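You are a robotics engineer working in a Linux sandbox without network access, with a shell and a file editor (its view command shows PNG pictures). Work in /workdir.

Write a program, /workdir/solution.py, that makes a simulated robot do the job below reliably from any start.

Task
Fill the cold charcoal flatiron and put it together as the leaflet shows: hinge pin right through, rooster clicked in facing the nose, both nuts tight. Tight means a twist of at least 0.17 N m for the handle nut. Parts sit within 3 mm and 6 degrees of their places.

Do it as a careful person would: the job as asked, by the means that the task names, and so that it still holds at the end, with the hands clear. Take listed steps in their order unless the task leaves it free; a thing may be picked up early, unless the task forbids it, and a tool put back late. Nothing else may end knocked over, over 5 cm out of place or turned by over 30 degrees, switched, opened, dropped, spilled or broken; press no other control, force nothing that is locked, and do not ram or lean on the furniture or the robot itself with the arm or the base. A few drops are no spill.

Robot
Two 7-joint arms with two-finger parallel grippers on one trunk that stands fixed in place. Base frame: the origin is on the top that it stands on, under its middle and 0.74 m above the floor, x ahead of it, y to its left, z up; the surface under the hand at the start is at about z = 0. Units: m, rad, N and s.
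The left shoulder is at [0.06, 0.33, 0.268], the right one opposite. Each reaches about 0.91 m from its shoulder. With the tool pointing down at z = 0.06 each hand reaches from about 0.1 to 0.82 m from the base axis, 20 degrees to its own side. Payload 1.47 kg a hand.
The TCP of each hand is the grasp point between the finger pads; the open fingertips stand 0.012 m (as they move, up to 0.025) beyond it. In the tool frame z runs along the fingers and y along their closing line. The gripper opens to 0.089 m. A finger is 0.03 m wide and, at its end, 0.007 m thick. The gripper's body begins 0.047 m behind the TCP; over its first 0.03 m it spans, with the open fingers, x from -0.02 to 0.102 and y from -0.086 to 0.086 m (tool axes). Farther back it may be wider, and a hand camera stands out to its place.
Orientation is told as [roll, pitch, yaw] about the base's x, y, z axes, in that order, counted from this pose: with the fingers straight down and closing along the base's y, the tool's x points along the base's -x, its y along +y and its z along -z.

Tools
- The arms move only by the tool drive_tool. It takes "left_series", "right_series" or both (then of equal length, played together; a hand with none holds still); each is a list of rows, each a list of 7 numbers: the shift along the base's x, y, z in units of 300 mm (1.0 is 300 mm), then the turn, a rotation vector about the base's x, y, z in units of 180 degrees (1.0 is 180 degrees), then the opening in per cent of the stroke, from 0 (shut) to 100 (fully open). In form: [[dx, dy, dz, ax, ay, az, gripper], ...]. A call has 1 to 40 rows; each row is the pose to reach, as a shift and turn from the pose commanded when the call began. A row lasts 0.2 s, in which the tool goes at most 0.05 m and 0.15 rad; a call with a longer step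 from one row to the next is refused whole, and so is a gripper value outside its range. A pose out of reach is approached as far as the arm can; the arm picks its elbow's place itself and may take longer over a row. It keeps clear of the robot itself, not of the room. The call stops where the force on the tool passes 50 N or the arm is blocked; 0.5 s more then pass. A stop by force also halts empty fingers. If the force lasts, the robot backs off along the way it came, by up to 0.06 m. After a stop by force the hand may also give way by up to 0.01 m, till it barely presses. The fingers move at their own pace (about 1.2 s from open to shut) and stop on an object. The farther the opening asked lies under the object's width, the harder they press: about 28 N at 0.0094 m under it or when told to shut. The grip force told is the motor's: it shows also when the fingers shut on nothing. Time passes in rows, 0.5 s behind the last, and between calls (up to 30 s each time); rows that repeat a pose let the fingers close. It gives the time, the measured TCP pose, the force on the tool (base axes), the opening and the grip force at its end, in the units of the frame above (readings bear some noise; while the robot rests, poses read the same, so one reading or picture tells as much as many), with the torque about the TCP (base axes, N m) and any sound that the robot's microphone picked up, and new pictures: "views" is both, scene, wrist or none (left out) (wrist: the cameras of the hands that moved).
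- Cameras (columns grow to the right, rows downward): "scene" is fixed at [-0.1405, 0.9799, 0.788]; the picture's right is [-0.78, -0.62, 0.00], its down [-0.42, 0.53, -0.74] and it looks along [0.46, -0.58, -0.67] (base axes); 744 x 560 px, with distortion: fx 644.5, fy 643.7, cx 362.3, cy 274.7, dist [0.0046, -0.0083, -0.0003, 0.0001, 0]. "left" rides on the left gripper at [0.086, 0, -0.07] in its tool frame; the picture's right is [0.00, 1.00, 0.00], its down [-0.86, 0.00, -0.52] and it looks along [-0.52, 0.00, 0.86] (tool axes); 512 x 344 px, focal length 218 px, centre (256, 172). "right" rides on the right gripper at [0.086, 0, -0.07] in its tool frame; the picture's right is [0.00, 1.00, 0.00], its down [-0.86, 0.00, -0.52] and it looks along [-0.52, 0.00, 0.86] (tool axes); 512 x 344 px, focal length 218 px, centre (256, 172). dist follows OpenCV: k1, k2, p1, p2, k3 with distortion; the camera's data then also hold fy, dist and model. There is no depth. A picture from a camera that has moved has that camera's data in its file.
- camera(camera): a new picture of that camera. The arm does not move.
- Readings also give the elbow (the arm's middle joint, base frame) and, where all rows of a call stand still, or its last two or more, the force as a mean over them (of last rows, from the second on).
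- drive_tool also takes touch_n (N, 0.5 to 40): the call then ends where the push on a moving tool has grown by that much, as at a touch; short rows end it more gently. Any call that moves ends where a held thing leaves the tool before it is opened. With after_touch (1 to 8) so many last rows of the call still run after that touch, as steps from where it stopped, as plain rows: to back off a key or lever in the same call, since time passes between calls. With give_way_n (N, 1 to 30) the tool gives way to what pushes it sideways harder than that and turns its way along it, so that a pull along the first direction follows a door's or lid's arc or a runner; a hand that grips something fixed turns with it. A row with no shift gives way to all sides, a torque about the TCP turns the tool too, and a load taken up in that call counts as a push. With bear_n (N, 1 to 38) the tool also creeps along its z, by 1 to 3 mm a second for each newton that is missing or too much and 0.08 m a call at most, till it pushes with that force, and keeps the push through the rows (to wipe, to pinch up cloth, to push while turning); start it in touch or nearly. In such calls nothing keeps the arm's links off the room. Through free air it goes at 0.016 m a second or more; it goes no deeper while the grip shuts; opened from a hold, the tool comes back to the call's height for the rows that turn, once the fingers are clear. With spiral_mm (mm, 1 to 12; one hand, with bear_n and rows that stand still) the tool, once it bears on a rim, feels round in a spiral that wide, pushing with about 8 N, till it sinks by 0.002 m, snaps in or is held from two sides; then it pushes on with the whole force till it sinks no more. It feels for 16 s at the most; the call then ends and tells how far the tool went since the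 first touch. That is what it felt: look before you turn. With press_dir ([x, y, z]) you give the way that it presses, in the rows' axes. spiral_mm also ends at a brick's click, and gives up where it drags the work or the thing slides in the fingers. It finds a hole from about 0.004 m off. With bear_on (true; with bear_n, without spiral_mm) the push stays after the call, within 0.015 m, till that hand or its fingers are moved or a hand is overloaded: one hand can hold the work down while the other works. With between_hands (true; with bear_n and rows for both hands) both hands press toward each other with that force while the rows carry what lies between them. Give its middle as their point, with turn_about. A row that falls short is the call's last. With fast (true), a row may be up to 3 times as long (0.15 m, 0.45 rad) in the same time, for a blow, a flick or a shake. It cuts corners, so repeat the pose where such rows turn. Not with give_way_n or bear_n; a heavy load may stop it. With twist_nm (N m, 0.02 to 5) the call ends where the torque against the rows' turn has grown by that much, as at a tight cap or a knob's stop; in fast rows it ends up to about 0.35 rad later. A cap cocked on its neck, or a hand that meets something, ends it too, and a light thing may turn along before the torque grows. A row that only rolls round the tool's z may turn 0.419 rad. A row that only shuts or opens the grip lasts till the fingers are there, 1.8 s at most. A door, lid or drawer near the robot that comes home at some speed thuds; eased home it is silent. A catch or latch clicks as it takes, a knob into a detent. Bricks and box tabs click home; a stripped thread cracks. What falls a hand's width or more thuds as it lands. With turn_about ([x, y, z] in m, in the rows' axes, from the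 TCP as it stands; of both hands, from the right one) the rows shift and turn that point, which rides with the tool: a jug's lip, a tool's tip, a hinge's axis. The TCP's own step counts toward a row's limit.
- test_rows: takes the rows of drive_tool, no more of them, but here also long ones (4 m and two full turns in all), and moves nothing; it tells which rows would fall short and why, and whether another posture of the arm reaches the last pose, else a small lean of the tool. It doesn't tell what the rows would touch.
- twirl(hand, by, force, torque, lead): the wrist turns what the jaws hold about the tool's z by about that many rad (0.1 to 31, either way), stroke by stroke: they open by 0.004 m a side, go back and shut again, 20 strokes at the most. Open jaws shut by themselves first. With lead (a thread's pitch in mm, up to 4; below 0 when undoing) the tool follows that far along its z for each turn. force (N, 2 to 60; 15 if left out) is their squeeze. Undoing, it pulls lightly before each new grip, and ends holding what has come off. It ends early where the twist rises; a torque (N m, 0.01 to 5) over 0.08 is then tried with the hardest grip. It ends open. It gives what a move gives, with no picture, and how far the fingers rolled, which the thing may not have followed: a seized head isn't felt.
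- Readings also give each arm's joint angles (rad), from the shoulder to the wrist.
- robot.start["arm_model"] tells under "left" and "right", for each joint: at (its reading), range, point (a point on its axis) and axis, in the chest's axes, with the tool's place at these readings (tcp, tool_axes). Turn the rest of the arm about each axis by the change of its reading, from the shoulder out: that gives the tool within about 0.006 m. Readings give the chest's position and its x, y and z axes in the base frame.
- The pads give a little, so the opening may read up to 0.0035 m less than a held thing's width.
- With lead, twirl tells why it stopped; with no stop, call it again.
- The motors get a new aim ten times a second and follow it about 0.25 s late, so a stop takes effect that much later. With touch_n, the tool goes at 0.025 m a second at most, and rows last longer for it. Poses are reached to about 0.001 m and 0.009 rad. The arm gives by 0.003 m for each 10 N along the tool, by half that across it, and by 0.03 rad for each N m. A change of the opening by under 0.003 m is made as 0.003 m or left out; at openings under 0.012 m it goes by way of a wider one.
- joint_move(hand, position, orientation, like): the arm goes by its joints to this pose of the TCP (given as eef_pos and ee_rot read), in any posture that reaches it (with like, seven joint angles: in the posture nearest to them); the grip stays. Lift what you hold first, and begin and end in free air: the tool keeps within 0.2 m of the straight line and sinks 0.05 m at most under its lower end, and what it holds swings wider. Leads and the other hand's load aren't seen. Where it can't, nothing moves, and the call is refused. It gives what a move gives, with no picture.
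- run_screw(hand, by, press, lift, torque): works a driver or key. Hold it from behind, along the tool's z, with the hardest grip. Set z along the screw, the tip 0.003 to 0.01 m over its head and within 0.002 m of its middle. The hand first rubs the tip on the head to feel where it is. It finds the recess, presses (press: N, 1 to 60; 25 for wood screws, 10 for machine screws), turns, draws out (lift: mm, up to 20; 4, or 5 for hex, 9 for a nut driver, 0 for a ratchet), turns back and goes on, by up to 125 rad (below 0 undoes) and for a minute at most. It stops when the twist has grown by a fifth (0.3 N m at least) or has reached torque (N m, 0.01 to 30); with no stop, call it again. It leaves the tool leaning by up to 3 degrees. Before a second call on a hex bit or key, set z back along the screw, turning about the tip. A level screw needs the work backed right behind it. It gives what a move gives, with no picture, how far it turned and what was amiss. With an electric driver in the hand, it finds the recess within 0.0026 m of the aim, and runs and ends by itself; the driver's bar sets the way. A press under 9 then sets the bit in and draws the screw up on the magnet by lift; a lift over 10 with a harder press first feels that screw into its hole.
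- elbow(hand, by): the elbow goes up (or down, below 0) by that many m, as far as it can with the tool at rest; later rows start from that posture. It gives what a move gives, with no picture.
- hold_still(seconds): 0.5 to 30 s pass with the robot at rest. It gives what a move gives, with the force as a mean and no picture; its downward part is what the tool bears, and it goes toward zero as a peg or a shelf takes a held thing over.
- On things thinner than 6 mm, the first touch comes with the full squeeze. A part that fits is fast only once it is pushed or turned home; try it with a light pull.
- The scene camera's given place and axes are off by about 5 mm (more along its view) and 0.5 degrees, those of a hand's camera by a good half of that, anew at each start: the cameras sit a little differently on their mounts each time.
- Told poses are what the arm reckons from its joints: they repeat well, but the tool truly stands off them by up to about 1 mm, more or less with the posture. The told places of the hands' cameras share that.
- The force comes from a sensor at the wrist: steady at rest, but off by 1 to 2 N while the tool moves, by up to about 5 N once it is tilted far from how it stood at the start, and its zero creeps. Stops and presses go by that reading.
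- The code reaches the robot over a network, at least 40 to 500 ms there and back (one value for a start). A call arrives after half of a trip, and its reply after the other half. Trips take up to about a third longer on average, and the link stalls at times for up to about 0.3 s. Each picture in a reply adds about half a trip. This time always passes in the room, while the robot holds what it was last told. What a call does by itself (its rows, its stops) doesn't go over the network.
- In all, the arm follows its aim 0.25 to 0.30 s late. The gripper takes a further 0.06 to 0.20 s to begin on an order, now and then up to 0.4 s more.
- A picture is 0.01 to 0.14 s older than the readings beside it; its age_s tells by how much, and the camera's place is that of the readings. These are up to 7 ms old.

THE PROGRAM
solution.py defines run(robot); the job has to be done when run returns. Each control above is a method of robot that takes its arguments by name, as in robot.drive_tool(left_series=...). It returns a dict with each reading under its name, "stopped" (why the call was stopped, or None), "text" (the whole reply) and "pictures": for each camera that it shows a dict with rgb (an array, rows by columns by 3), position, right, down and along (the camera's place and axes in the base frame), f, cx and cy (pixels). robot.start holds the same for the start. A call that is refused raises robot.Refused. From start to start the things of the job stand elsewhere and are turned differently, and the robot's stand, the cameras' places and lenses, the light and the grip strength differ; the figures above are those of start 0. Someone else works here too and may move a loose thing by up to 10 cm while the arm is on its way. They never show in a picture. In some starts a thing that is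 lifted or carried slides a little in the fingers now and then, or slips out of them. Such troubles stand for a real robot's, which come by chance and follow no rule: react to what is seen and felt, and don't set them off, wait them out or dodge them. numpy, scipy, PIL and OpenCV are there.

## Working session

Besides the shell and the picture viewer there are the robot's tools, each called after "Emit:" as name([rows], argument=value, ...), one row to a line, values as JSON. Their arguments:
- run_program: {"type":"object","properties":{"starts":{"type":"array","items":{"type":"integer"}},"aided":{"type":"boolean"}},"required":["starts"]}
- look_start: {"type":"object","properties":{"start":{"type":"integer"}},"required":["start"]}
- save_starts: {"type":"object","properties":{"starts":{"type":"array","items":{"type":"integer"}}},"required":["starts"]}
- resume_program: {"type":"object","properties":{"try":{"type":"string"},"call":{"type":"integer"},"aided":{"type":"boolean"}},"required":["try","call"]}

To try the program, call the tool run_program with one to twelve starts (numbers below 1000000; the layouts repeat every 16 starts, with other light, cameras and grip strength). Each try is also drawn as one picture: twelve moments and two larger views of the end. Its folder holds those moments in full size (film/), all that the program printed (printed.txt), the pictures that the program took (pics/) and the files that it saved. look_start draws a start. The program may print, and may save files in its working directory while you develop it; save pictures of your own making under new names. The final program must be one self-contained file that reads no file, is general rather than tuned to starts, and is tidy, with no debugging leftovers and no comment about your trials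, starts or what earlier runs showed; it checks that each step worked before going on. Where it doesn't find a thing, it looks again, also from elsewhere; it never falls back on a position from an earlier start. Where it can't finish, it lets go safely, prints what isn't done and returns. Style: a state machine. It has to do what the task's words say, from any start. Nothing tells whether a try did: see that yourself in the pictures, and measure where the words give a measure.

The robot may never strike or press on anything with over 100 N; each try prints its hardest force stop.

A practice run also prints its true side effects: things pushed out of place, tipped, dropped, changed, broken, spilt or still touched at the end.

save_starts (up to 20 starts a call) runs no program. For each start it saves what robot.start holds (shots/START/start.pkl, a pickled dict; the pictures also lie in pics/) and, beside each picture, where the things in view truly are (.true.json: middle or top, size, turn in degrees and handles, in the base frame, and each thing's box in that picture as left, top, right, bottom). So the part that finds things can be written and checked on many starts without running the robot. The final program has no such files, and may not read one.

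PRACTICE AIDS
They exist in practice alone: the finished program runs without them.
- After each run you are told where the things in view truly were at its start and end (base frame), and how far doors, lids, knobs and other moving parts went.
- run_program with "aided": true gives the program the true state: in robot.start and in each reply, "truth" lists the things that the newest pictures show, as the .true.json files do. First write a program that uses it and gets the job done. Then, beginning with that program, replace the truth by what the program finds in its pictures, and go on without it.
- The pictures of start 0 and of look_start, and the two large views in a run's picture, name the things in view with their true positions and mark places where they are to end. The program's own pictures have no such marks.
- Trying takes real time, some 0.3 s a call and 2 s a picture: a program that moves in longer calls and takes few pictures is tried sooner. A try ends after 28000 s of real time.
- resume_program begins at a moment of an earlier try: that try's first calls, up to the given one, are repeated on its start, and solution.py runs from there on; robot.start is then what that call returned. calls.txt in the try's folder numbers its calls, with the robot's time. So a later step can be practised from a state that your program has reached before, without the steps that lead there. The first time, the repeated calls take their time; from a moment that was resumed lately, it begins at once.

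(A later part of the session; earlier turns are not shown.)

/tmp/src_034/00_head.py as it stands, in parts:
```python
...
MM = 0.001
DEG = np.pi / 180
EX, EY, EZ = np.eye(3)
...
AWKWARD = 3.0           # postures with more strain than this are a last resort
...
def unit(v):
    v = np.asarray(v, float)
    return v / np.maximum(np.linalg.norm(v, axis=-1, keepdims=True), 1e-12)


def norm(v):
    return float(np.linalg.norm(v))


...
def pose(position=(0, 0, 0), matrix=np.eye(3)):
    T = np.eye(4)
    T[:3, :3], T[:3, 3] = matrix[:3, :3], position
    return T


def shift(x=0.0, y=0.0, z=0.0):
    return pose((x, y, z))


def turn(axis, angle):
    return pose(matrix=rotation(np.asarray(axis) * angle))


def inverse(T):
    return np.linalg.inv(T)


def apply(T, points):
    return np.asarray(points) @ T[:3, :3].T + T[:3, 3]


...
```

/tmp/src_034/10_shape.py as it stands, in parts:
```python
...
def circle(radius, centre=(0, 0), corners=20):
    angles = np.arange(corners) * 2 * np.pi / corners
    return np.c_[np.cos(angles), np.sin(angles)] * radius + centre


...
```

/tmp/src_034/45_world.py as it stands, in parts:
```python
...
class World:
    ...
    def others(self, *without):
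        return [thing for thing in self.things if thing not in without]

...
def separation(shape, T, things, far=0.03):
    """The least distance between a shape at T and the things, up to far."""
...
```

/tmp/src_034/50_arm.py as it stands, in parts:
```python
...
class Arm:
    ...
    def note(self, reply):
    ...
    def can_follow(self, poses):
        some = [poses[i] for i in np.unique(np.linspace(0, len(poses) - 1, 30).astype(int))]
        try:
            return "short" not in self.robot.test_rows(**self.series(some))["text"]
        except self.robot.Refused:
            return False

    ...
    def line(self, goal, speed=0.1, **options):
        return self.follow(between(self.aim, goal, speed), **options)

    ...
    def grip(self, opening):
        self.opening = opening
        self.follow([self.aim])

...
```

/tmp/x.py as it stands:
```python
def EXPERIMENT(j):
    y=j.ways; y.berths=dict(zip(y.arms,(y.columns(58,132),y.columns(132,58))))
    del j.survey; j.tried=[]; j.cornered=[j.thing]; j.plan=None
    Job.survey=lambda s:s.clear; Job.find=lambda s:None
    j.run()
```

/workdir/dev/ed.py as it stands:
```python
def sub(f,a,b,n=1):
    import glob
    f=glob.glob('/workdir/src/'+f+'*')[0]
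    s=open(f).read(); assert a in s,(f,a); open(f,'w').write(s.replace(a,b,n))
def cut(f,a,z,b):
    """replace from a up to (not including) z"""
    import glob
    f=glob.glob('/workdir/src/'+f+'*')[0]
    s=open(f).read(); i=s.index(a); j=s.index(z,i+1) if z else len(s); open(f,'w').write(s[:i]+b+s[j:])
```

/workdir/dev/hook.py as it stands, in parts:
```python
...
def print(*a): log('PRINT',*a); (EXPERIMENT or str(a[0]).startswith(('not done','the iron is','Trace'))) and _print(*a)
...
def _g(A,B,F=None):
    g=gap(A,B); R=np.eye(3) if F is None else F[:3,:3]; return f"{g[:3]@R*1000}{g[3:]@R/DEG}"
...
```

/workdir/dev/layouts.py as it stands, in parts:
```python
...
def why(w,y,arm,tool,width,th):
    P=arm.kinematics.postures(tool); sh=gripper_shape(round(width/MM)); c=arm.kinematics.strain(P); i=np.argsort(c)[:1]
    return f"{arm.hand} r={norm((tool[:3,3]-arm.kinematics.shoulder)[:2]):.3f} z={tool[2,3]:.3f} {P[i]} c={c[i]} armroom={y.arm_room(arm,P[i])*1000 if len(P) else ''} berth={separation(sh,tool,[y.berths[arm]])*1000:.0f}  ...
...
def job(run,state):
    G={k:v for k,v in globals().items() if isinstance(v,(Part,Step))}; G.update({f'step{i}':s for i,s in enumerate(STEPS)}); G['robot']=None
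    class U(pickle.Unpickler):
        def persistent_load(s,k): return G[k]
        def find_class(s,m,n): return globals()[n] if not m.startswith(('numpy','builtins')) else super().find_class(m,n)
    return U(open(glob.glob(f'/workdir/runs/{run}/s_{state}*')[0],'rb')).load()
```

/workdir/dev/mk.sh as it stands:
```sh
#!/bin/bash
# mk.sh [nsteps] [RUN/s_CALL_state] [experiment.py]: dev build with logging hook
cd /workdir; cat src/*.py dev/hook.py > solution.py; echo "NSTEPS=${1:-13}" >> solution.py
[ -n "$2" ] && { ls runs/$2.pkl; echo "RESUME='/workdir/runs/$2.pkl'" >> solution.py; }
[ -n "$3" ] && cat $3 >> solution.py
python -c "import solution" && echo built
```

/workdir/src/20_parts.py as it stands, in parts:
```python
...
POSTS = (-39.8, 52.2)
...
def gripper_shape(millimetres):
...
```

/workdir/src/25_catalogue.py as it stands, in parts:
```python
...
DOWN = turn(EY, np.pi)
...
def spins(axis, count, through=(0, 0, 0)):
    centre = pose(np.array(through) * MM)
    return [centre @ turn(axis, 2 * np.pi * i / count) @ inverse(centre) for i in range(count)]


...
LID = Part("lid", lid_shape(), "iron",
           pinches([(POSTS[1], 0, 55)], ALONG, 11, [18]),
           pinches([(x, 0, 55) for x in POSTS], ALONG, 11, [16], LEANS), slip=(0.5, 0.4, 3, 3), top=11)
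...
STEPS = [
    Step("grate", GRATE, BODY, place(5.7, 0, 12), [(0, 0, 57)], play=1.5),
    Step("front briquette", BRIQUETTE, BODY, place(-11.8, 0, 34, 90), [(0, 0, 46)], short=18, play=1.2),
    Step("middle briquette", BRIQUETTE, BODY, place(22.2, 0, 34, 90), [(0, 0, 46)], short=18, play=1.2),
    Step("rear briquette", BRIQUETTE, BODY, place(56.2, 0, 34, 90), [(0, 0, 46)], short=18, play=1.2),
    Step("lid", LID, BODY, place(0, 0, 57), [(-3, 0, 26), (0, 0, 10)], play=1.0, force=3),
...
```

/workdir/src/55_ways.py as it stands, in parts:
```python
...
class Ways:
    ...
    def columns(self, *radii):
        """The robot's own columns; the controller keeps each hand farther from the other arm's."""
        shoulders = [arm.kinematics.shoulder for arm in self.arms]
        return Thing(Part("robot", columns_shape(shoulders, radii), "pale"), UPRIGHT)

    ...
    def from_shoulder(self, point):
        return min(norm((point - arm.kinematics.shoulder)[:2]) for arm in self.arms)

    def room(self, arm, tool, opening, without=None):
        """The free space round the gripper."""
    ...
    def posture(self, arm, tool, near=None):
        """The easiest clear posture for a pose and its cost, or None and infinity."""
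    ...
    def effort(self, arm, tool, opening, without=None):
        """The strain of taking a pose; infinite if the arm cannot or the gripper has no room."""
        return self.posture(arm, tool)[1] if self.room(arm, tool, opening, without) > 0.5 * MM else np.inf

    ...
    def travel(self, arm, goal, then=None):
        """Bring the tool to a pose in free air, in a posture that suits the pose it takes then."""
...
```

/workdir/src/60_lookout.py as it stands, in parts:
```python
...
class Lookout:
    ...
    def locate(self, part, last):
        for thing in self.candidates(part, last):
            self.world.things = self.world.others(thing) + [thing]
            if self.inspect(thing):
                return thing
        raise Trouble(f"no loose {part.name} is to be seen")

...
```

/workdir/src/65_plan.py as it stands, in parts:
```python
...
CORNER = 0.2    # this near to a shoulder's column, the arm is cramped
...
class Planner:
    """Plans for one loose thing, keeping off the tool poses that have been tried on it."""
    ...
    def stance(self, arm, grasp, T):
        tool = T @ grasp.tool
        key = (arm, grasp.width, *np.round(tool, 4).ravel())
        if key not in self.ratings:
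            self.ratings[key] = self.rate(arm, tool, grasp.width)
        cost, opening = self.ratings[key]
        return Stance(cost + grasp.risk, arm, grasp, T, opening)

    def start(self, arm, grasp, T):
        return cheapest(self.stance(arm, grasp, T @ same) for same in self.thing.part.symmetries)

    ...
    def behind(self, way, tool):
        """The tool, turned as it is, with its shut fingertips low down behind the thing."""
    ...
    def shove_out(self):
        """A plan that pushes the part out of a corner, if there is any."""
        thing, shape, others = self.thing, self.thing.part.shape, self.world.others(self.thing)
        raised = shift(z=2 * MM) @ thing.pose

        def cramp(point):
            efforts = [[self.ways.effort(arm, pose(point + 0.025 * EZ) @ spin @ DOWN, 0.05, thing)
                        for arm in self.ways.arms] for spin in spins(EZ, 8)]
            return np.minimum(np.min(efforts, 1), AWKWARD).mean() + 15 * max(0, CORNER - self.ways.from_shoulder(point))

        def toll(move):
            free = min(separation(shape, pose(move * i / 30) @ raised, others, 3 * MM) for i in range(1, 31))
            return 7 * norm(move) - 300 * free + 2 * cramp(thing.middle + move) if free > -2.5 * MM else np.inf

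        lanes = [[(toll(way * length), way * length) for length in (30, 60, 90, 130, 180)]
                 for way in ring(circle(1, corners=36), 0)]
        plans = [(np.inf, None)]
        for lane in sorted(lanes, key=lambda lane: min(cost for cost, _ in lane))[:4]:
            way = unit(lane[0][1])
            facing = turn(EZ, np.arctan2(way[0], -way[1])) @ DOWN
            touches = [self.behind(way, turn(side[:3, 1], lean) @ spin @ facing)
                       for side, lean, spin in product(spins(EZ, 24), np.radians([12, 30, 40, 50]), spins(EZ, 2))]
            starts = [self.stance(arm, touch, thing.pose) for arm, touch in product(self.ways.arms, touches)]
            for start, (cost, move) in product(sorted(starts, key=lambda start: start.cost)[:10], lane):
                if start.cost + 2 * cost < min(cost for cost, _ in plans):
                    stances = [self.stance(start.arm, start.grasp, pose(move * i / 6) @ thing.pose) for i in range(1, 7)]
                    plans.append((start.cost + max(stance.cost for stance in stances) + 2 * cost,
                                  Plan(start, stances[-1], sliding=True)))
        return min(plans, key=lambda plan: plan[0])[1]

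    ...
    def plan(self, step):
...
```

```bash
cd /workdir; cat > /tmp/t.py <<'EOF'
exec(open('/workdir/dev/layouts.py').read())
j=job('037_start54','84_drag'); w,y=j.world,j.ways; thing=j.thing; arm=y.arms[0]
y.berths=dict(zip(y.arms,(y.columns(58,132),y.columns(132,58))))
P=Planner(w,y,thing,[]); shape=thing.part.shape; others=w.others(thing); raised=shift(z=2*MM)@thing.pose
for a in range(230,300,10):
    way=turn(EZ,a*DEG)[:3,0]; print(a,[round(1000*min(separation(shape,pose(way*L*MM*i/30)@raised,others,3*MM) for i in range(1,31)),1) for L in (30,90,180)])
for a in (260,270):
  way=turn(EZ,a*DEG)[:3,0]; facing = turn(EZ, np.arctan2(way[0], -way[1])) @ DOWN
  for (i,side),lean,(k,spin) in product(enumerate(spins(EZ,24)),[12,30,40,50],enumerate(spins(EZ,2))):
    g=P.behind(way,turn(side[:3,1],lean*DEG)@spin@facing); T=thing.pose@g.tool
    if y.posture(arm,T)[1]<6 and separation(gripper_shape(0),T,w.iron)>0:
        S=gripper_shape(3).skin; d=np.hypot(*(apply(T,S)-arm.kinematics.shoulder).T[:2])*1000
        print(a,i*15,lean,k,f"{P.stance(arm,g,thing.pose).cost:.1f} jaws {d[(S[:,2]>-.076)&(S[:,0]<.03)].min():.0f} all {d.min():.0f}",[round(y.room(arm,T@shift(z=-b),o*MM,thing)*1000,1) for o in (0,3) for b in (0,.025,.05)],y.posture(arm,T@shift(z=-.05))[1])
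EOF
python /tmp/t.py | sed 's/np.float[0-9]*//g' | head -50
```

```text
230 [(1.8), (1.8), (1.8)]
240 [(1.7), (1.7), (1.7)]
250 [(1.8), (1.8), (1.8)]
260 [(1.7), (1.7), (1.8)]
270 [(1.8), (1.8), (1.8)]
280 [(0.0), (-3.2), (-3.1)]
290 [(-4.6), (-5.6), (-5.6)]
260 0 50 1 inf jaws 1 all 1 [(-44.8), (-44.1), (-35.5), (-43.9), (-44.4), (-36.1)] 0.08740633522171075
260 15 50 1 inf jaws 1 all 1 [(-44.2), (-44.2), (-40.3), (-43.8), (-44.3), (-40.5)] 0.1343357546928911
260 75 40 0 inf jaws 97 all 38 [(-7.3), -1.0, (7.9), (-7.3), -1.0, (8.0)] 0.10120247985945298
260 90 40 0 inf jaws 87 all 30 [(-15.8), -1.0, -1.0, (-15.8), -1.0, -1.0] 0.3316235732480918
260 90 40 1 5.2 jaws 87 all 66 [(3.8), (11.6), (13.5), (2.7), (11.6), (13.2)] 0.35022480828228025
260 90 50 0 inf jaws 88 all 38 [(-7.1), -1.0, (14.5), (-7.1), -1.0, (14.2)] 0.07487659909431812
260 105 50 0 inf jaws 73 all 29 [(-16.7), -1.0, -1.0, (-16.7), -1.0, -1.0] 0.2161003813516118
260 105 50 1 inf jaws 73 all 51 [-1.0, -1.0, -1.0, -1.0, -1.0, -1.0] 0.2171334855325207
260 240 50 0 inf jaws 74 all 21 [(-24.8), (-6.3), -1.0, (-24.8), (-6.3), -1.0] 0.2512391675367376
260 240 50 1 inf jaws 74 all 52 [-1.0, -1.0, -1.0, -1.0, -1.0, -1.0] 0.25076163531600887
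260 255 40 0 inf jaws 89 all 23 [(-22.2), (-6.2), -1.0, (-22.2), (-6.2), -1.0] 0.3334660381733724
260 255 40 1 4.4 jaws 89 all 70 [(3.6), (4.1), (14.4), (2.7), (4.1), (14.4)] 0.33293503757702053
260 255 50 0 inf jaws 90 all 28 [(-17.5), -1.0, (14.4), (-17.5), -1.0, (14.3)] 0.10572534269329473
260 330 50 1 inf jaws 0 all 0 [(-43.6), (-42.8), (-39.1), (-44.8), (-43.8), (-39.9)] 0.13995069784708822
260 345 50 1 inf jaws 1 all 1 [(-44.3), (-44.9), (-36.4), (-43.9), (-44.0), (-37.1)] 0.1010613959043692
270 0 50 1 inf jaws 1 all 1 [(-44.4), (-42.8), (-42.9), (-44.2), (-43.5), (-43.5)] 0.14310925738908015
270 15 50 1 inf jaws 1 all 1 [(-43.7), (-44.2), (-44.1), (-43.9), (-43.8), (-44.7)] 0.17021577040602787
270 30 50 1 inf jaws 3 all 3 [(-42.2), (-40.8), (-34.5), (-42.4), (-41.0), (-35.8)] 0.4452564301030587
270 45 30 0 inf jaws 85 all 30 [(-15.6), (-5.5), -1.0, (-15.6), (-5.5), -1.0] 0.11732363296978579
270 60 30 0 inf jaws 88 all 21 [(-24.3), (-14.9), (-3.7), (-24.3), (-14.9), (-3.7)] 0.26391918510348655
270 75 40 0 inf jaws 89 all 24 [(-21.3), (-6.1), -1.0, (-21.3), (-6.1), -1.0] 0.11781665200506566
270 75 50 0 inf jaws 89 all 35 [(-9.9), -1.0, (12.2), (-9.9), -1.0, (11.9)] 0.0886900148483748
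270 90 40 0 inf jaws 86 all 18 [(-27.4), (-11.7), -1.0, (-27.4), (-11.7), -1.0] 0.3356533187769632
270 90 50 0 inf jaws 87 all 29 [(-16.2), -1.0, (18.2), (-16.2), -1.0, (18.2)] 0.06064300237731046
270 105 50 0 inf jaws 73 all 18 [(-26.9), (-8.3), -1.0, (-26.9), (-8.3), -1.0] 0.21940357590231255
270 105 50 1 inf jaws 73 all 51 [-1.0, -1.0, -1.0, -1.0, -1.0, -1.0] 0.2203639914734771
270 120 50 1 inf jaws 56 all 31 [(-13.9), (-12.9), (-3.2), (-13.9), (-12.9), (-3.2)] 2.1509574410439507
270 240 50 1 inf jaws 64 all 43 [(-2.6), -1.0, -1.0, (-2.6), -1.0, -1.0] 0.27116742830633617
270 255 40 0 inf jaws 78 all 34 [(-11.5), -1.0, (14.4), (-11.5), -1.0, (14.4)] 0.42580341799287613
270 255 40 1 inf jaws 78 all 57 [-1.0, -1.0, (16.3), -1.0, -1.0, (16.3)] 0.4242046144469931
270 255 50 0 inf jaws 79 all 39 [(-6.2), -1.0, (17.6), (-6.2), -1.0, (17.1)] 0.09399444980376273
270 255 50 1 inf jaws 79 all 61 [-1.0, -1.0, (11.4), -1.0, -1.0, (11.4)] 0.09332894906293215
270 285 30 0 inf jaws 90 all 35 [(-10.2), -1.0, -1.0, (-10.2), -1.0, -1.0] 0.25862780812913544
270 285 30 1 6.6 jaws 90 all 83 [(1.3), (3.8), (6.2), (1.3), (3.5), (6.3)] 0.25845692090786154
270 330 50 1 inf jaws 1 all 1 [(-43.9), (-44.5), (-42.6), (-44.4), (-43.2), (-44.0)] 0.15049777078318
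270 345 50 1 inf jaws 1 all 1 [(-44.6), (-44.1), (-43.2), (-43.7), (-44.4), (-43.8)] 0.13438250966308055
```

```bash
cd /workdir; grep -n "AWKWARD =" src/*.py; cat > /tmp/t.py <<'EOF'
exec(open('/workdir/dev/layouts.py').read()); __name__='__main__'
def one(a):
    j=job(*a); w,y=j.world,j.ways; thing=j.thing; arm=y.arms[0]
    y.berths=dict(zip(y.arms,(y.columns(58,132),y.columns(132,58)))); o=[a[0]]
    for f in (lambda P:P.plan(next(s for s in STEPS if s.part is thing.part)),lambda P:P.shove_out()):
        t0=time.time(); p=f(Planner(w,y,thing,[]))
        if not p or not p.start.arm: o.append('   none'); continue
        T=p.start.pose@p.start.grasp.tool
        o.append(f"   slide {p.sliding} {p.start.cost:.1f} {p.end.cost:.1f} w {p.start.grasp.width} z {T[:3,2].round(2)} move {((p.end.pose-thing.pose)[:2,3]*1000).round()} {why(w,y,p.start.arm,T,p.start.opening,thing)} {time.time()-t0:.0f}s")
    return '\n'.join(o)
import multiprocessing as mp
for o in mp.Pool(2).imap(one,[('037_start54','84_drag'),('037_start38','72_drag'),('035_start38','80_drag'),('034_start22','96_drag'),('034_start25','100_drag'),('035_start41','100_drag')]): print(o)
EOF
python /tmp/t.py
```

```text
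src/00_head.py:22:AWKWARD = 3.0           # postures with more strain than this are a last resort
037_start54
   none
   none
037_start38
   none
   none
035_start38
   none
   none
034_start22
   none
   none
034_start25
   slide True 1.6 1.6 w 0 z [-0.32 -0.56 -0.77] move [  0. -30.] left r=0.134 z=0.031 [[-0.71 -0.08 -0.    2.87  0.25  1.03  2.23]] c=[0.05] armroom=[37.56] berth=20 [] low 2.5 10s
   slide True 1.6 1.6 w 0 z [-0.32 -0.56 -0.77] move [  0. -30.] left r=0.134 z=0.031 [[-0.71 -0.08 -0.    2.87  0.25  1.03  2.23]] c=[0.05] armroom=[37.56] berth=20 [] low 2.5 9s
035_start41
   slide True 1.6 1.6 w 0 z [-0.32 -0.56 -0.77] move [  0. -30.] left r=0.133 z=0.031 [[-0.71 -0.08 -0.01  2.87  0.25  1.03  2.23]] c=[0.04] armroom=[38.04] berth=19 [] low 2.1 10s
   slide True 1.6 1.6 w 0 z [-0.32 -0.56 -0.77] move [  0. -30.] left r=0.133 z=0.031 [[-0.71 -0.08 -0.01  2.87  0.25  1.03  2.23]] c=[0.04] armroom=[38.04] berth=19 [] low 2.1 10s
```

```bash
cd /workdir; python - <<'EOF'
exec(open('dev/ed.py').read())
sub('65',"for cost, _ in lane))[:4]:\n            way = unit(lane[0][1])","for cost, _ in lane))[:12]:\n            if 2 * min(cost for cost, _ in lane) + 2 >= min(cost for cost, _ in plans):\n                break\n            way = unit(lane[0][1])")
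sub('65',"np.radians([12, 30, 40, 50]), spins(EZ, 2))]","np.radians([12, 30, 38, 46, 54]), spins(EZ, 2))]")
EOF
sed -i 's/,lambda P:P.shove_out()):/,):/' /tmp/t.py; python /tmp/t.py
```

```text
037_start54
   slide True 1.1 1.3 w 0 z [ 0.    0.62 -0.79] move [ 5. 30.] left r=0.134 z=0.038 [[ 1.22 -0.18 -0.09  2.93 -0.33  1.03 -1.92]] c=[0.05] armroom=[29.46] berth=27 [('board', 2.7)] low 11.7 21s
037_start38
   slide True 1.1 1.3 w 0 z [ 0.    0.62 -0.79] move [ 5. 30.] left r=0.134 z=0.037 [[ 1.22 -0.18 -0.1   2.93 -0.33  1.03 -1.92]] c=[0.05] armroom=[28.84] berth=27 [('board', 2.1)] low 11.0 20s
035_start38
   slide True 0.9 1.1 w 0 z [ 0.    0.62 -0.79] move [ 0. 30.] left r=0.140 z=0.036 [[ 1.25 -0.16 -0.15  2.91 -0.35  1.03 -1.75]] c=[0.05] armroom=[27.93] berth=30 [('board', 2.5)] low 11.7 20s
034_start22
   slide True 0.9 1.0 w 0 z [ 0.    0.62 -0.79] move [ 0. 30.] left r=0.141 z=0.036 [[ 1.25 -0.15 -0.15  2.91 -0.35  1.02 -1.75]] c=[0.05] armroom=[27.51] berth=30 [('board', 2.5)] low 11.4 20s
034_start25
   slide True 1.5 1.4 w 0 z [-0.25  0.43 -0.87] move [ 0. 30.] left r=0.134 z=0.031 [[ 0.72 -0.29 -0.08  3.01 -0.27  0.93  0.87]] c=[0.14] armroom=[37.01] berth=30 [] low 2.7 21s
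035_start41
   slide True 1.5 1.5 w 0 z [-0.25  0.43 -0.87] move [ 0. 30.] left r=0.133 z=0.032 [[ 0.73 -0.29 -0.08  3.01 -0.27  0.93  0.87]] c=[0.15] armroom=[37.52] berth=30 [] low 2.4 22s
```

```bash
cd /workdir; python - <<'EOF'
exec(open('dev/ed.py').read())
cut('65',"        def toll(move):","        lanes = [[",'''        def toll(move):
            free = min(separation(shape, pose(move * i / 30) @ raised, others, 3 * MM) for i in range(1, 31))
            left = cramp(thing.middle + move) if free > -2.5 * MM else np.inf
            return 7 * norm(move) - 300 * free + 2 * left if left < at_first - 0.15 else np.inf

        at_first = cramp(thing.middle)
''')
EOF
python /tmp/t.py; python dev/t_plan.py 6 9
```

```text
037_start54
   none
037_start38
   none
035_start38
   none
034_start22
   none
034_start25
   slide True 1.5 3.0 w 0 z [-0.25  0.43 -0.87] move [ 0. 60.] left r=0.134 z=0.031 [[ 0.72 -0.29 -0.08  3.01 -0.27  0.93  0.87]] c=[0.14] armroom=[37.01] berth=30 [] low 2.7 22s
035_start41
   slide True 1.5 3.2 w 0 z [-0.25  0.43 -0.87] move [ 0. 60.] left r=0.133 z=0.032 [[ 0.73 -0.29 -0.08  3.01 -0.27  0.93  0.87]] c=[0.15] armroom=[37.52] berth=30 [] low 2.4 22s
6: [rooster 6D5[  0. -30.]] [rooster 1D1[  23. -128.]] 33s
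9: [briquette 2D3[ 0. 60.]] briq L2~1@30 L0>2, briq L0~1@20 L0>3, hand FAIL[ 0.42 -0.09  0.01], 44s
```

```bash
cd /workdir; cat > /tmp/t2.py <<'EOF'
exec(open('/workdir/dev/layouts.py').read())
for a0 in [('037_start54','84_drag'),('034_start22','96_drag')]:
 j=job(*a0); w,y=j.world,j.ways; thing=j.thing; arm=y.arms[0]
 y.berths=dict(zip(y.arms,(y.columns(58,132),y.columns(132,58))))
 P=Planner(w,y,thing,[]); self=P
 def cramp(point):
    efforts = [[self.ways.effort(arm, pose(point + 0.025 * EZ) @ spin @ DOWN, 0.05, thing) for arm in self.ways.arms] for spin in spins(EZ, 8)]
    return np.minimum(np.min(efforts, 1), AWKWARD).mean() + 15 * max(0, CORNER - self.ways.from_shoulder(point))
 print(a0,cramp(thing.middle))
 for a in (250,260,270):
  way=turn(EZ,a*DEG)[:3,0]; facing = turn(EZ, np.arctan2(way[0], -way[1])) @ DOWN
  print(a,[round(float(cramp(thing.middle+way*L*MM)),2) for L in (30,60,90,130,180)])
  for (i,side),lean,(k,spin) in product(enumerate(spins(EZ,24)),[12,30,38,46,54],enumerate(spins(EZ,2))):
    g=P.behind(way,turn(side[:3,1],lean*DEG)@spin@facing); T=thing.pose@g.tool
    if P.stance(arm,g,thing.pose).cost<99:
        cs=[P.stance(arm,g,pose(way*L*MM)@thing.pose).cost for L in (0,5,10,15,20,30,45,60,90,130)]
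        print('  ',i*15,lean,k,np.round(cs,1))
        L=next((L for L,c in zip((0,5,10,15,20,30,45,60,90,130),cs) if c>99),None)
        if L: print('       ',why(w,y,arm,pose(way*L*MM)@T,3*MM,thing))
EOF
python /tmp/t2.py
```

```text
('037_start54', '84_drag') 4.369460407033172
250 [4.29, 4.11, 3.84, 3.41, 0.96]
   90 38 1 [6.7 5.8 inf inf inf inf inf inf inf inf]
        left r=0.115 z=0.039 [] c=[] armroom= berth=2 [('board', 2.7)] low 11.7
   90 46 1 [5.3 5.3 7.  inf inf inf inf inf inf inf]
        left r=0.115 z=0.038 [[ 1.13  1.76 -1.48  2.99  1.35  2.5  -2.4 ]] c=[3.57] armroom=[31.92] berth=3 [('board', 2.6), ('body', 1.3)] low 11.6
260 [4.22, 3.98, 3.67, 2.48, 0.28]
   90 38 1 [5.2 5.5 inf inf inf inf inf inf inf inf]
        left r=0.111 z=0.038 [] c=[] armroom= berth=4 [('board', 2.7)] low 11.7
   255 38 1 [5.3 5.  4.7 inf inf inf inf inf 1.  1.3]
        left r=0.113 z=0.037 [[-2.78  1.84 -1.26  3.05  1.22  1.88  0.09]] c=[2.83] armroom=[28.55] berth=12 [('board', 2.7), ('body', -1.3)] low 11.7
   270 30 1 [6.9 4.4 4.1 5.6 inf inf inf inf 1.5 0.8]
        left r=0.117 z=0.039 [[ 1.9  -1.11 -1.28  3.06 -1.13  1.65  1.61]] c=[2.8] armroom=[44.24] berth=26 [('board', 2.9), ('body', -1.1)] low 11.8
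270 [4.15, 3.86, 3.52, 1.53, 0.01]
   285 30 1 [6.6 6.1 5.7 5.3 4.8 inf inf inf inf 0.9]
        left r=0.119 z=0.039 [[ 1.23 -0.46 -0.49  3.07 -0.52  1.05  1.22]] c=[0.6] armroom=[44.79] berth=26 [('board', 2.9), ('body', 0.3)] low 11.9
('034_start22', '96_drag') 4.365055699055488
250 [4.29, 4.11, 3.84, 3.41, 0.97]
   90 38 1 [6.7 5.8 inf inf inf inf inf inf inf inf]
        left r=0.115 z=0.039 [] c=[] armroom= berth=3 [('board', 2.5)] low 11.4
   90 46 1 [5.  5.  6.8 inf inf inf inf inf inf inf]
        left r=0.115 z=0.038 [[ 1.13  1.77 -1.48  2.99  1.35  2.5  -2.4 ]] c=[3.56] armroom=[31.51] berth=4 [('board', 2.4), ('body', 1.1)] low 11.3
   90 54 1 [7.  5.  5.5 6.7 inf inf inf inf inf inf]
        left r=0.116 z=0.036 [[-0.89 -0.09 -0.01  3.05  0.61  1.09 -1.79]] c=[0.39] armroom=[20.35] berth=4 [('board', 2.3), ('body', 0.2)] low 11.2
260 [4.22, 3.98, 3.67, 2.47, 0.28]
   90 38 1 [5.2 5.6 inf inf inf inf inf inf inf inf]
        left r=0.111 z=0.037 [] c=[] armroom= berth=5 [('board', 2.4)] low 11.4
   255 38 1 [5.6 5.1 4.9 inf inf inf inf inf 1.  1.3]
        left r=0.113 z=0.037 [[-2.78  1.84 -1.26  3.05  1.22  1.88  0.09]] c=[2.82] armroom=[28.36] berth=12 [('board', 2.4), ('body', -1.5)] low 11.4
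   270 30 1 [4.7 4.5 4.1 5.6 inf inf inf inf 1.8 0.8]
        left r=0.117 z=0.038 [[ 1.9  -1.12 -1.29  3.06 -1.13  1.66  1.61]] c=[2.82] armroom=[43.95] berth=26 [('board', 2.6), ('body', -1.2)] low 11.5
270 [4.15, 3.86, 3.52, 1.53, 0.01]
   285 30 1 [6.7 6.2 5.8 5.4 4.9 inf inf inf inf 0.9]
        left r=0.119 z=0.039 [[ 1.23 -0.46 -0.5   3.07 -0.52  1.05  1.22]] c=[0.61] armroom=[44.52] berth=27 [('board', 2.6), ('body', 0.3)] low 11.5
```

```bash
cd /workdir; python - <<'EOF'
exec(open('dev/ed.py').read())
sub('65',"left < at_first - 0.15","left < at_first - 0.05")
sub('65',"for length in (30, 60, 90, 130, 180)]","for length in (15, 30, 60, 90, 130, 180)]")
EOF
python /tmp/t.py; dev/mk.sh 13 037_start54/s_84_drag /tmp/x.py
```

```text
037_start54
   slide True 6.9 5.6 w 0 z [-0.    0.5  -0.87] move [ -3. -15.] left r=0.114 z=0.039 [[ 1.89 -1.96 -1.54  3.06 -1.39  2.46  1.75]] c=[6.15] armroom=[44.24] berth=25 [('board', 2.0)] low 10.9 22s
037_start38
   slide True 7.9 5.5 w 0 z [-0.    0.5  -0.87] move [ -3. -15.] left r=0.115 z=0.038 [[ 1.89 -1.99 -1.55  3.06 -1.4   2.49  1.75]] c=[7.04] armroom=[43.58] berth=26 [('board', 2.2), ('body', 3.5)] low 11.2 22s
035_start38
   slide True 6.5 5.2 w 0 z [-0.13  0.48 -0.87] move [  0. -15.] left r=0.110 z=0.039 [[ 1.67 -1.13 -1.28  3.07 -1.11  1.66  1.57]] c=[2.8] armroom=[44.79] berth=22 [('board', 0.9), ('body', 1.4)] low 9.8 22s
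034_start22
   slide True 4.7 5.6 w 0 z [-0.    0.5  -0.87] move [ -3. -15.] left r=0.115 z=0.038 [[ 1.88 -1.79 -1.5   3.07 -1.36  2.3   1.7 ]] c=[3.91] armroom=[43.94] berth=26 [('board', 1.7), ('body', 3.8)] low 10.6 22s
034_start25
   slide True 1.3 1.5 w 0 z [-0.   -0.62 -0.79] move [  3. -15.] left r=0.126 z=0.029 [[-0.83 -0.22 -0.16  3.02  0.39  0.95 -1.13]] c=[0.21] armroom=[64.61] berth=30 [] low 2.5 24s
035_start41
   slide True 1.3 1.5 w 0 z [-0.   -0.62 -0.79] move [  3. -15.] left r=0.125 z=0.029 [[-0.84 -0.23 -0.16  3.03  0.38  0.95 -1.13]] c=[0.21] armroom=[64.64] berth=30 [] low 3.0 25s
runs/037_start54/s_84_drag.pkl
built
```

Emit:
resume_program(try="037_start54", call=84, aided=true)

```text
start 54: the program ran to its end; ended at 604 s after 130 calls; force stops 0; side effects: none; picture: runs/045_start54/film.png
truly, at the start (base frame, m): fire grate middle [0.21, 0.502, 0.027], turned 42.0 degrees; charcoal briquette middle [0.381, 0.629, 0.021], turned 57.0 degrees; charcoal briquette middle [0.252, 0.655, 0.021], turned -105.0 degrees; charcoal briquette middle [0.415, 0.482, 0.021], turned -35.0 degrees; flatiron lid middle [0.218, -0.026, 0.061], turned -102.0 degrees; hinge pin middle [0.372, 0.145, 0.026], turned -90.0 degrees; heat shield middle [0.409, 0.268, 0.015], turned 85.0 degrees; wooden handle middle [0.541, 0.008, 0.011], turned -163.0 degrees; rooster latch middle [0.161, 0.289, 0.017], turned 50.0 degrees; handle nut middle [0.415, 0.067, 0.016], turned -108.0 degrees; handle nut middle [0.402, 0.012, 0.016], turned -80.0 degrees; charcoal flatiron leaflet middle [0.577, 0.382, 0.133], turned -90.0 degrees; charcoal flatiron work board middle [0.292, 0.3, 0.017], turned -90.0 degrees; flatiron body middle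 [0.242, 0.299, 0.05], turned -90.0 degrees
truly, at the end (base frame, m): fire grate middle [0.21, 0.502, 0.027], turned 42.0 degrees; charcoal briquette middle [0.381, 0.629, 0.021], turned 57.0 degrees; charcoal briquette middle [0.252, 0.655, 0.021], turned -105.0 degrees; charcoal briquette middle [0.415, 0.482, 0.021], turned -35.0 degrees; flatiron lid middle [0.218, -0.026, 0.061], turned -102.0 degrees; hinge pin middle [0.372, 0.145, 0.026], turned -90.0 degrees; heat shield middle [0.409, 0.268, 0.015], turned 85.0 degrees; wooden handle middle [0.541, 0.008, 0.011], turned -163.0 degrees; rooster latch middle [0.161, 0.289, 0.017], turned 50.0 degrees; handle nut middle [0.415, 0.067, 0.016], turned -108.0 degrees; handle nut middle [0.402, 0.012, 0.016], turned -80.0 degrees; flatiron body middle [0.242, 0.299, 0.05], turned -90.0 degrees; charcoal flatiron work board middle [0.292, 0.3, 0.017], turned -90.0 degrees; charcoal flatiron leaflet middle [0.577, 0.382, 0.133], turned -90.0 degrees
shove: the fingers met something on their way behind the rooster
shove: the fingers met something on their way behind the rooster
shove: the fingers met something on their way behind the rooster
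shove: the fingers met something on their way behind the rooster
shove: the fingers met something on their way behind the rooster
shove: the fingers met something on their way behind the rooster
```

```bash
cd /workdir; dev/L 045_start54 0 999 | grep -v in_place | head -50
```

```text
84 plan left None DRAG 6.9+5.6 open 6,6 lean 30 [150.2 280.2 18 ]
94 v2 inspect rooster True 0.48 [160.8 289 16.7] TRUE d=[-0.2 0 -0.3] yaw 50/50 tilt 97/98
94 plan left None DRAG 7.2+5.5 open 6,6 lean 30 [150.4 280.3 17.9]
94 SHOVE grate 
95 shut to 0.0
102 touch F [-0.5, 0.1, -0.3] z 0.0456 w 0.0
102 TROUBLE shove the fingers met something on their way behind the rooster [0.48, 0.47]
102 PRINT shove: the fingers met something on their way behind the rooster
114 v5 inspect rooster True 0.48 [160.9 288.9 16.3] TRUE d=[-0.1 -0.1 -0.7] yaw 51/50 tilt 97/98
114 plan left None DRAG 7.0+5.7 open 6,6 lean 30 [153 279.9 17.6]
114 SHOVE grate 
115 shut to 0.0
122 touch F [-0.5, 0.4, 1.0] z 0.0531 w 0.0
122 TROUBLE shove the fingers met something on their way behind the rooster [0.48, 0.47]
122 PRINT shove: the fingers met something on their way behind the rooster
134 v8 inspect rooster True 0.49 [160.8 288.8 16.6] TRUE d=[-0.2 -0.2 -0.4] yaw 50/50 tilt 96/98
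134 plan left None DRAG 8.6+5.6 open 3,6 lean 30 [150.3 280.1 17.7]
134 SHOVE grate 
135 shut to 0.0
142 touch F [-0.1, -0.5, 0.1] z 0.0465 w 0.0
142 TROUBLE shove the fingers met something on their way behind the rooster [0.48, 0.49]
142 PRINT shove: the fingers met something on their way behind the rooster
154 v11 inspect rooster True 0.49 [160.8 288.7 16.6] TRUE d=[-0.2 -0.3 -0.4] yaw 50/50 tilt 97/98
154 plan left None DRAG 7.6+5.6 open 3,6 lean 30 [150.4 280 17.7]
154 SHOVE grate 
155 shut to 0.0
162 touch F [-0.4, -0.4, -0.2] z 0.0428 w 0.0
162 TROUBLE shove the fingers met something on their way behind the rooster [0.49, 0.49]
162 PRINT shove: the fingers met something on their way behind the rooster
174 v14 inspect rooster True 0.49 [160.8 288.7 16.6] TRUE d=[-0.2 -0.3 -0.4] yaw 50/50 tilt 97/98
174 plan left None DRAG 8.3+5.5 open 10,10 lean 30 [152.9 279.8 17.8]
174 SHOVE grate 
175 shut to 0.0
182 touch F [-0.9, 0.0, 0.9] z 0.0532 w 0.0
182 TROUBLE shove the fingers met something on their way behind the rooster [0.49, 0.49]
182 PRINT shove: the fingers met something on their way behind the rooster
194 v17 inspect rooster True 0.5 [160.9 288.8 16.3] TRUE d=[-0.1 -0.2 -0.7] yaw 50/50 tilt 96/98
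194 plan left None DRAG 9.2+5.5 open 3,6 lean 30 [150.5 280.1 17.3]
194 SHOVE grate 
195 shut to 0.0
202 touch F [-2.4, 0.3, 0.0] z 0.0442 w 0.0
202 TROUBLE shove the fingers met something on their way behind the rooster [0.49, 0.5]
202 PRINT shove: the fingers met something on their way behind the rooster
214 v20 inspect rooster True 0.5 [160.8 289 16.5] TRUE d=[-0.2 0 -0.5] yaw 50/50 tilt 96/98
```

```bash
cd /workdir; cp /tmp/x.py /tmp/x_clear.py; cat > /tmp/x.py <<'EOF'
def EXPERIMENT(j):
    del j.survey
    y=j.ways; y.berths=dict(zip(y.arms,(y.columns(58,132),y.columns(132,58))))
    thing=j.thing; arm=y.arms[0]; P=Planner(j.world,y,thing,[])
    def ft():
        r=j.robot.hold_still(seconds=1.0); arm.note(r); return np.r_[r['left_force'],r['left_ft_torque']]
    for a,si,lean in [(270,285,30),(260,270,30),(260,255,38),(260,255,50)]:
        way=turn(EZ,a*DEG)[:3,0]; facing = turn(EZ, np.arctan2(way[0], -way[1])) @ DOWN
        tool=thing.pose@P.behind(way,turn(turn(EZ,si*DEG)[:3,1],lean*DEG)@turn(EZ,np.pi)@facing).tool
        arm.grip(0)
        try: y.travel(arm, tool@shift(z=-.045), tool)
        except Trouble as e: print(a,si,lean,e); continue
        f0=ft(); print(a,si,lean,'reach',arm.can_follow([tool]),'model iron',round(1000*separation(gripper_shape(0),tool,j.world.iron),1))
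        for b in (20,17,14,12,10,8,6,4,2,0):
            ok=arm.line(tool@shift(z=-b*MM),0.006,touch_n=10); f=ft()-f0
            if norm(f[:3])>1 or not ok or b==0:
                F=f[:3]@arm.tool[:3,:3]; M=f[3:]@arm.tool[:3,:3]
                print('  ',b,ok,'off',_g(arm.aim,arm.tool),'Fbase',f[:3],'Ftool',F,'r',np.cross(F,M)/(F@F)*1000,arm.posture.round(2).tolist())
            if norm(f[:3])>5: break
        arm.line(tool@shift(z=-.045),.02)
EOF
dev/mk.sh 13 037_start54/s_84_drag /tmp/x.py
```

```text
runs/037_start54/s_84_drag.pkl
built
```

Emit:
resume_program(try="037_start54", call=84, aided=true)

```text
start 54: the program ran to its end; ended at 339 s after 90 calls; force stops 0; side effects: none; picture: runs/046_start54/film.png
truly, at the start (base frame, m): fire grate middle [0.21, 0.502, 0.027], turned 42.0 degrees; charcoal briquette middle [0.381, 0.629, 0.021], turned 57.0 degrees; charcoal briquette middle [0.252, 0.655, 0.021], turned -105.0 degrees; charcoal briquette middle [0.415, 0.482, 0.021], turned -35.0 degrees; flatiron lid middle [0.218, -0.026, 0.061], turned -102.0 degrees; hinge pin middle [0.372, 0.145, 0.026], turned -90.0 degrees; heat shield middle [0.409, 0.268, 0.015], turned 85.0 degrees; wooden handle middle [0.541, 0.008, 0.011], turned -163.0 degrees; rooster latch middle [0.161, 0.289, 0.017], turned 50.0 degrees; handle nut middle [0.415, 0.067, 0.016], turned -108.0 degrees; handle nut middle [0.402, 0.012, 0.016], turned -80.0 degrees; charcoal flatiron leaflet middle [0.577, 0.382, 0.133], turned -90.0 degrees; charcoal flatiron work board middle [0.292, 0.3, 0.017], turned -90.0 degrees; flatiron body middle [0.242, 0.299, 0.05], turned -90.0 degrees
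truly, at the end (base frame, m): fire grate middle [0.211, 0.502, 0.027], turned 42.0 degrees; charcoal briquette middle [0.381, 0.629, 0.021], turned 57.0 degrees; charcoal briquette middle [0.252, 0.655, 0.021], turned -105.0 degrees; charcoal briquette middle [0.415, 0.482, 0.021], turned -35.0 degrees; flatiron lid middle [0.218, -0.026, 0.061], turned -102.0 degrees; hinge pin middle [0.372, 0.145, 0.026], turned -90.0 degrees; heat shield middle [0.409, 0.268, 0.015], turned 85.0 degrees; wooden handle middle [0.541, 0.008, 0.011], turned -163.0 degrees; rooster latch middle [0.161, 0.289, 0.017], turned 50.0 degrees; handle nut middle [0.415, 0.067, 0.016], turned -108.0 degrees; handle nut middle [0.402, 0.012, 0.016], turned -80.0 degrees; flatiron body middle [0.242, 0.3, 0.05], turned -90.0 degrees; charcoal flatiron work board middle [0.292, 0.3, 0.017], turned -90.0 degrees; charcoal flatiron leaflet middle [0.577, 0.382, 0.133], turned -90.0 degrees
270 285 30 reach True model iron 1.3
   14 True off [ 0.5 -1.   1.5][-0.5 -0.5  0. ] Fbase [-1.1 -0.4  5. ] Ftool [-1.7 -2.  -4.4] r [ 30.5  42.4 -31. ] [1.02, -0.63, -0.36, 3.13, -0.52, 1.14, 1.12]
260 270 30 reach True model iron 4.0
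   4 True off [ 0.1 -1.1  1.2][-0.  -0.3 -0.4] Fbase [-3.1 -2.6  3.5] Ftool [-2.9  1.  -4.4] r [ 47.1   7.7 -29.8] [1.47, -0.81, -0.85, 3.15, -0.91, 1.33, 1.32]
260 255 38 reach False model iron 6.8
   0 True off [-0.9 -3.1  4.5][-0.1  0.1 -0. ] Fbase [-0.2 -0.2 -0.2] Ftool [-0.2  0.3  0. ] r [ -22.    -7.5 -185.6] [1.56, -0.61, -0.63, 3.16, -0.81, 1.24, 1.51]
260 255 50 reach True model iron -5.2
   0 True off [0.2 0.1 0.2][ 0.1 -0.   0. ] Fbase [-0.2 -0.7  0.1] Ftool [-0.   0.4 -0.6] r [ 21.5 -52.  -34. ] [1.26, -0.15, -0.08, 3.05, -0.57, 1.08, 1.5]
```

```bash
cd /workdir; cat > /tmp/t2.py <<'EOF'
exec(open('/workdir/dev/layouts.py').read())
j=job('037_start54','84_drag'); w,y=j.world,j.ways; thing=j.thing; P=Planner(w,y,thing,[]); body=w.iron[0]
print(body.pose[:3,3]*1000)
ims=[]
for a,si,lean,b,off,F,r in [(270,285,30,14,(.5,-1,1.5),(-1.7,-2,-4.4),(30.5,42.4,-31)),(260,270,30,4,(.1,-1.1,1.2),(-2.9,1,-4.4),(47.1,7.7,-29.8)),(260,255,50,0,(0,0,0),(0,.4,-.6),(21,-52,-34)),(260,255,38,0,(-.9,-3.1,4.5),(0,0,1),(0,0,0))]:
    way=turn(EZ,a*DEG)[:3,0]; facing = turn(EZ, np.arctan2(way[0], -way[1])) @ DOWN
    T=pose(np.array(off)*MM)@thing.pose@P.behind(way,turn(turn(EZ,si*DEG)[:3,1],lean*DEG)@turn(EZ,np.pi)@facing).tool@shift(z=-b*MM)
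    S=body.part.shape.skin; S=S[S[:,2]>.0605]; p=apply(inverse(T)@body.pose,S)*1000
    d=np.linalg.norm(np.cross(p-r,unit(np.array(F,float))),axis=1); print(a,si,lean,'rim point nearest the line',p[d.argmin()].round(),d.min().round(1))
    im=np.full((330,660,3),255,np.uint8)
    for k,(u,v) in enumerate(((1,2),(0,2))):
        f=lambda q:(np.c_[q[:,u]*2.2+(165 if k==0 else 410),-q[:,v]*2.2+60]).astype(np.int32)
        for s in gripper_shape(0).solids: cv2.polylines(im,[cv2.convexHull(f(s*1000))],True,(0,0,0))
        for q in p[(abs(p[:,1])<70)&(p[:,0]<115)]: cv2.circle(im,tuple(map(int,f(q[None])[0])),1,(0,0,255) if q[0]<65 else (255,0,0),-1)
    ims.append(im)
cv2.imwrite('/tmp/a.png',np.vstack([np.hstack(ims[:2]),np.hstack(ims[2:])]))
EOF
python /tmp/t2.py
```

```text
[242.03 299.71   9.01]
270 285 30 rim point nearest the line [ 26.  37. -46.] 1.3
260 270 30 rim point nearest the line [ 32.  15. -44.] 6.2
260 255 50 rim point nearest the line [ 31. -58.  16.] 24.8
260 255 38 rim point nearest the line [ 32.  -4. -33.] 32.4
```

View /tmp/a.png

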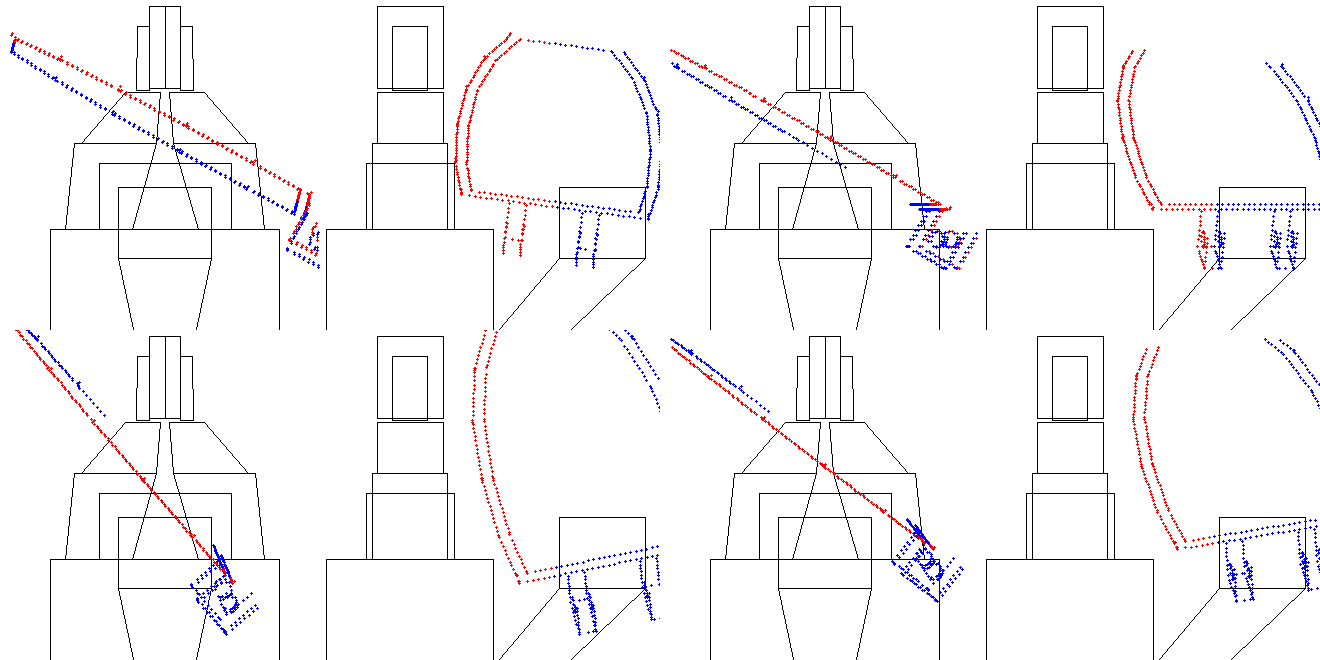

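```bash
cd /workdir; cat > /tmp/x.py <<'EOF'
def EXPERIMENT(j):
    del j.survey
    y=j.ways; arm=y.arms[0]; lid=j.lookout.locate(LID,None)
    top=apply(lid.pose,(POSTS[0]*MM,0,LID.shape.high[2])); print(top*1000)
    R=pose(matrix=lid.pose[:3,:3])@turn(EZ,-90*DEG)@DOWN
    arm.grip(.06)
    def at(x,yy,z): return pose(top)@R@shift(-x*MM,-yy*MM,-z*MM)
    y.travel(arm,at(0,0,50))
    for xs in ((25,29,33,38,45,55,65,75,90,100,108),(-25,-29,-33,-38,-45)):
        arm.line(at(xs[0],0,50),.08)
        for x in xs:
            row=[]
            for yy in (0,12,22,34,46):
                arm.line(at(x,yy,-25),.04,touch_n=3)
                ok=arm.line(at(x,yy,-70),.008,touch_n=1.5)
                row.append('  . ' if ok else f"{apply(inverse(arm.tool),top)[2]*1000:4.0f}")
                arm.line(at(x,yy,-25),.06)
            print(x,*row)
        arm.line(at(x,yy,50),.08)
EOF
dev/mk.sh 13 037_start54/s_84_drag /tmp/x.py
```

```text
runs/037_start54/s_84_drag.pkl
built
```

Emit:
resume_program(try="037_start54", call=84, aided=true)

```text
start 54: the program ran to its end; ended at 986 s after 259 calls; force stops 0; side effects: none; picture: runs/047_start54/film.png
truly, at the start (base frame, m): fire grate middle [0.21, 0.502, 0.027], turned 42.0 degrees; charcoal briquette middle [0.381, 0.629, 0.021], turned 57.0 degrees; charcoal briquette middle [0.252, 0.655, 0.021], turned -105.0 degrees; charcoal briquette middle [0.415, 0.482, 0.021], turned -35.0 degrees; flatiron lid middle [0.218, -0.026, 0.061], turned -102.0 degrees; hinge pin middle [0.372, 0.145, 0.026], turned -90.0 degrees; heat shield middle [0.409, 0.268, 0.015], turned 85.0 degrees; wooden handle middle [0.541, 0.008, 0.011], turned -163.0 degrees; rooster latch middle [0.161, 0.289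, 0.017], turned 50.0 degrees; handle nut middle [0.415, 0.067, 0.016], turned -108.0 degrees; handle nut middle [0.402, 0.012, 0.016], turned -80.0 degrees; charcoal flatiron leaflet middle [0.577, 0.382, 0.133], turned -90.0 degrees; charcoal flatiron work board middle [0.292, 0.3, 0.017], turned -90.0 degrees; flatiron body middle [0.242, 0.299, 0.05], turned -90.0 degrees
truly, at the end (base frame, m): fire grate middle [0.21, 0.502, 0.027], turned 42.0 degrees; charcoal briquette middle [0.381, 0.629, 0.021], turned 57.0 degrees; charcoal briquette middle [0.252, 0.655, 0.021], turned -105.0 degrees; charcoal briquette middle [0.415, 0.482, 0.021], turned -35.0 degrees; flatiron lid middle [0.218, -0.026, 0.061], turned -102.0 degrees; hinge pin middle [0.372, 0.145, 0.026], turned -90.0 degrees; heat shield middle [0.409, 0.268, 0.015], turned 85.0 degrees; wooden handle middle [0.541, 0.008, 0.011], turned -163.0 degrees; rooster latch middle [0.161, 0.289, 0.017], turned 50.0 degrees; handle nut middle [0.415, 0.067, 0.016], turned -108.0 degrees; handle nut middle [0.402, 0.012, 0.016], turned -80.0 degrees; flatiron body middle [0.242, 0.299, 0.05], turned -90.0 degrees; charcoal flatiron work board middle [0.292, 0.3, 0.017], turned -90.0 degrees; charcoal flatiron leaflet middle [0.577, 0.382, 0.133], turned -90.0 degrees
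[227.3  13.4 111.4]
25  -46  -46  -46  -46  -52
29  -46  -46  -46  -46   . 
33   .    .    .    .    . 
38   .    .    .    .    . 
45   .    .    .    .    . 
55   .    .    .    .    . 
65   .    .    .    .    . 
75   .    .    .    .    . 
90  -67  -67   .    .    . 
100   .    .    .    .    . 
108   .    .    .    .    . 
-25  -56  -61  -63  -67   . 
-29   .    .    .    .    . 
-33   .    .    .    .    . 
-38   .    .    .    .    . 
-45   .    .    .    .    .
```

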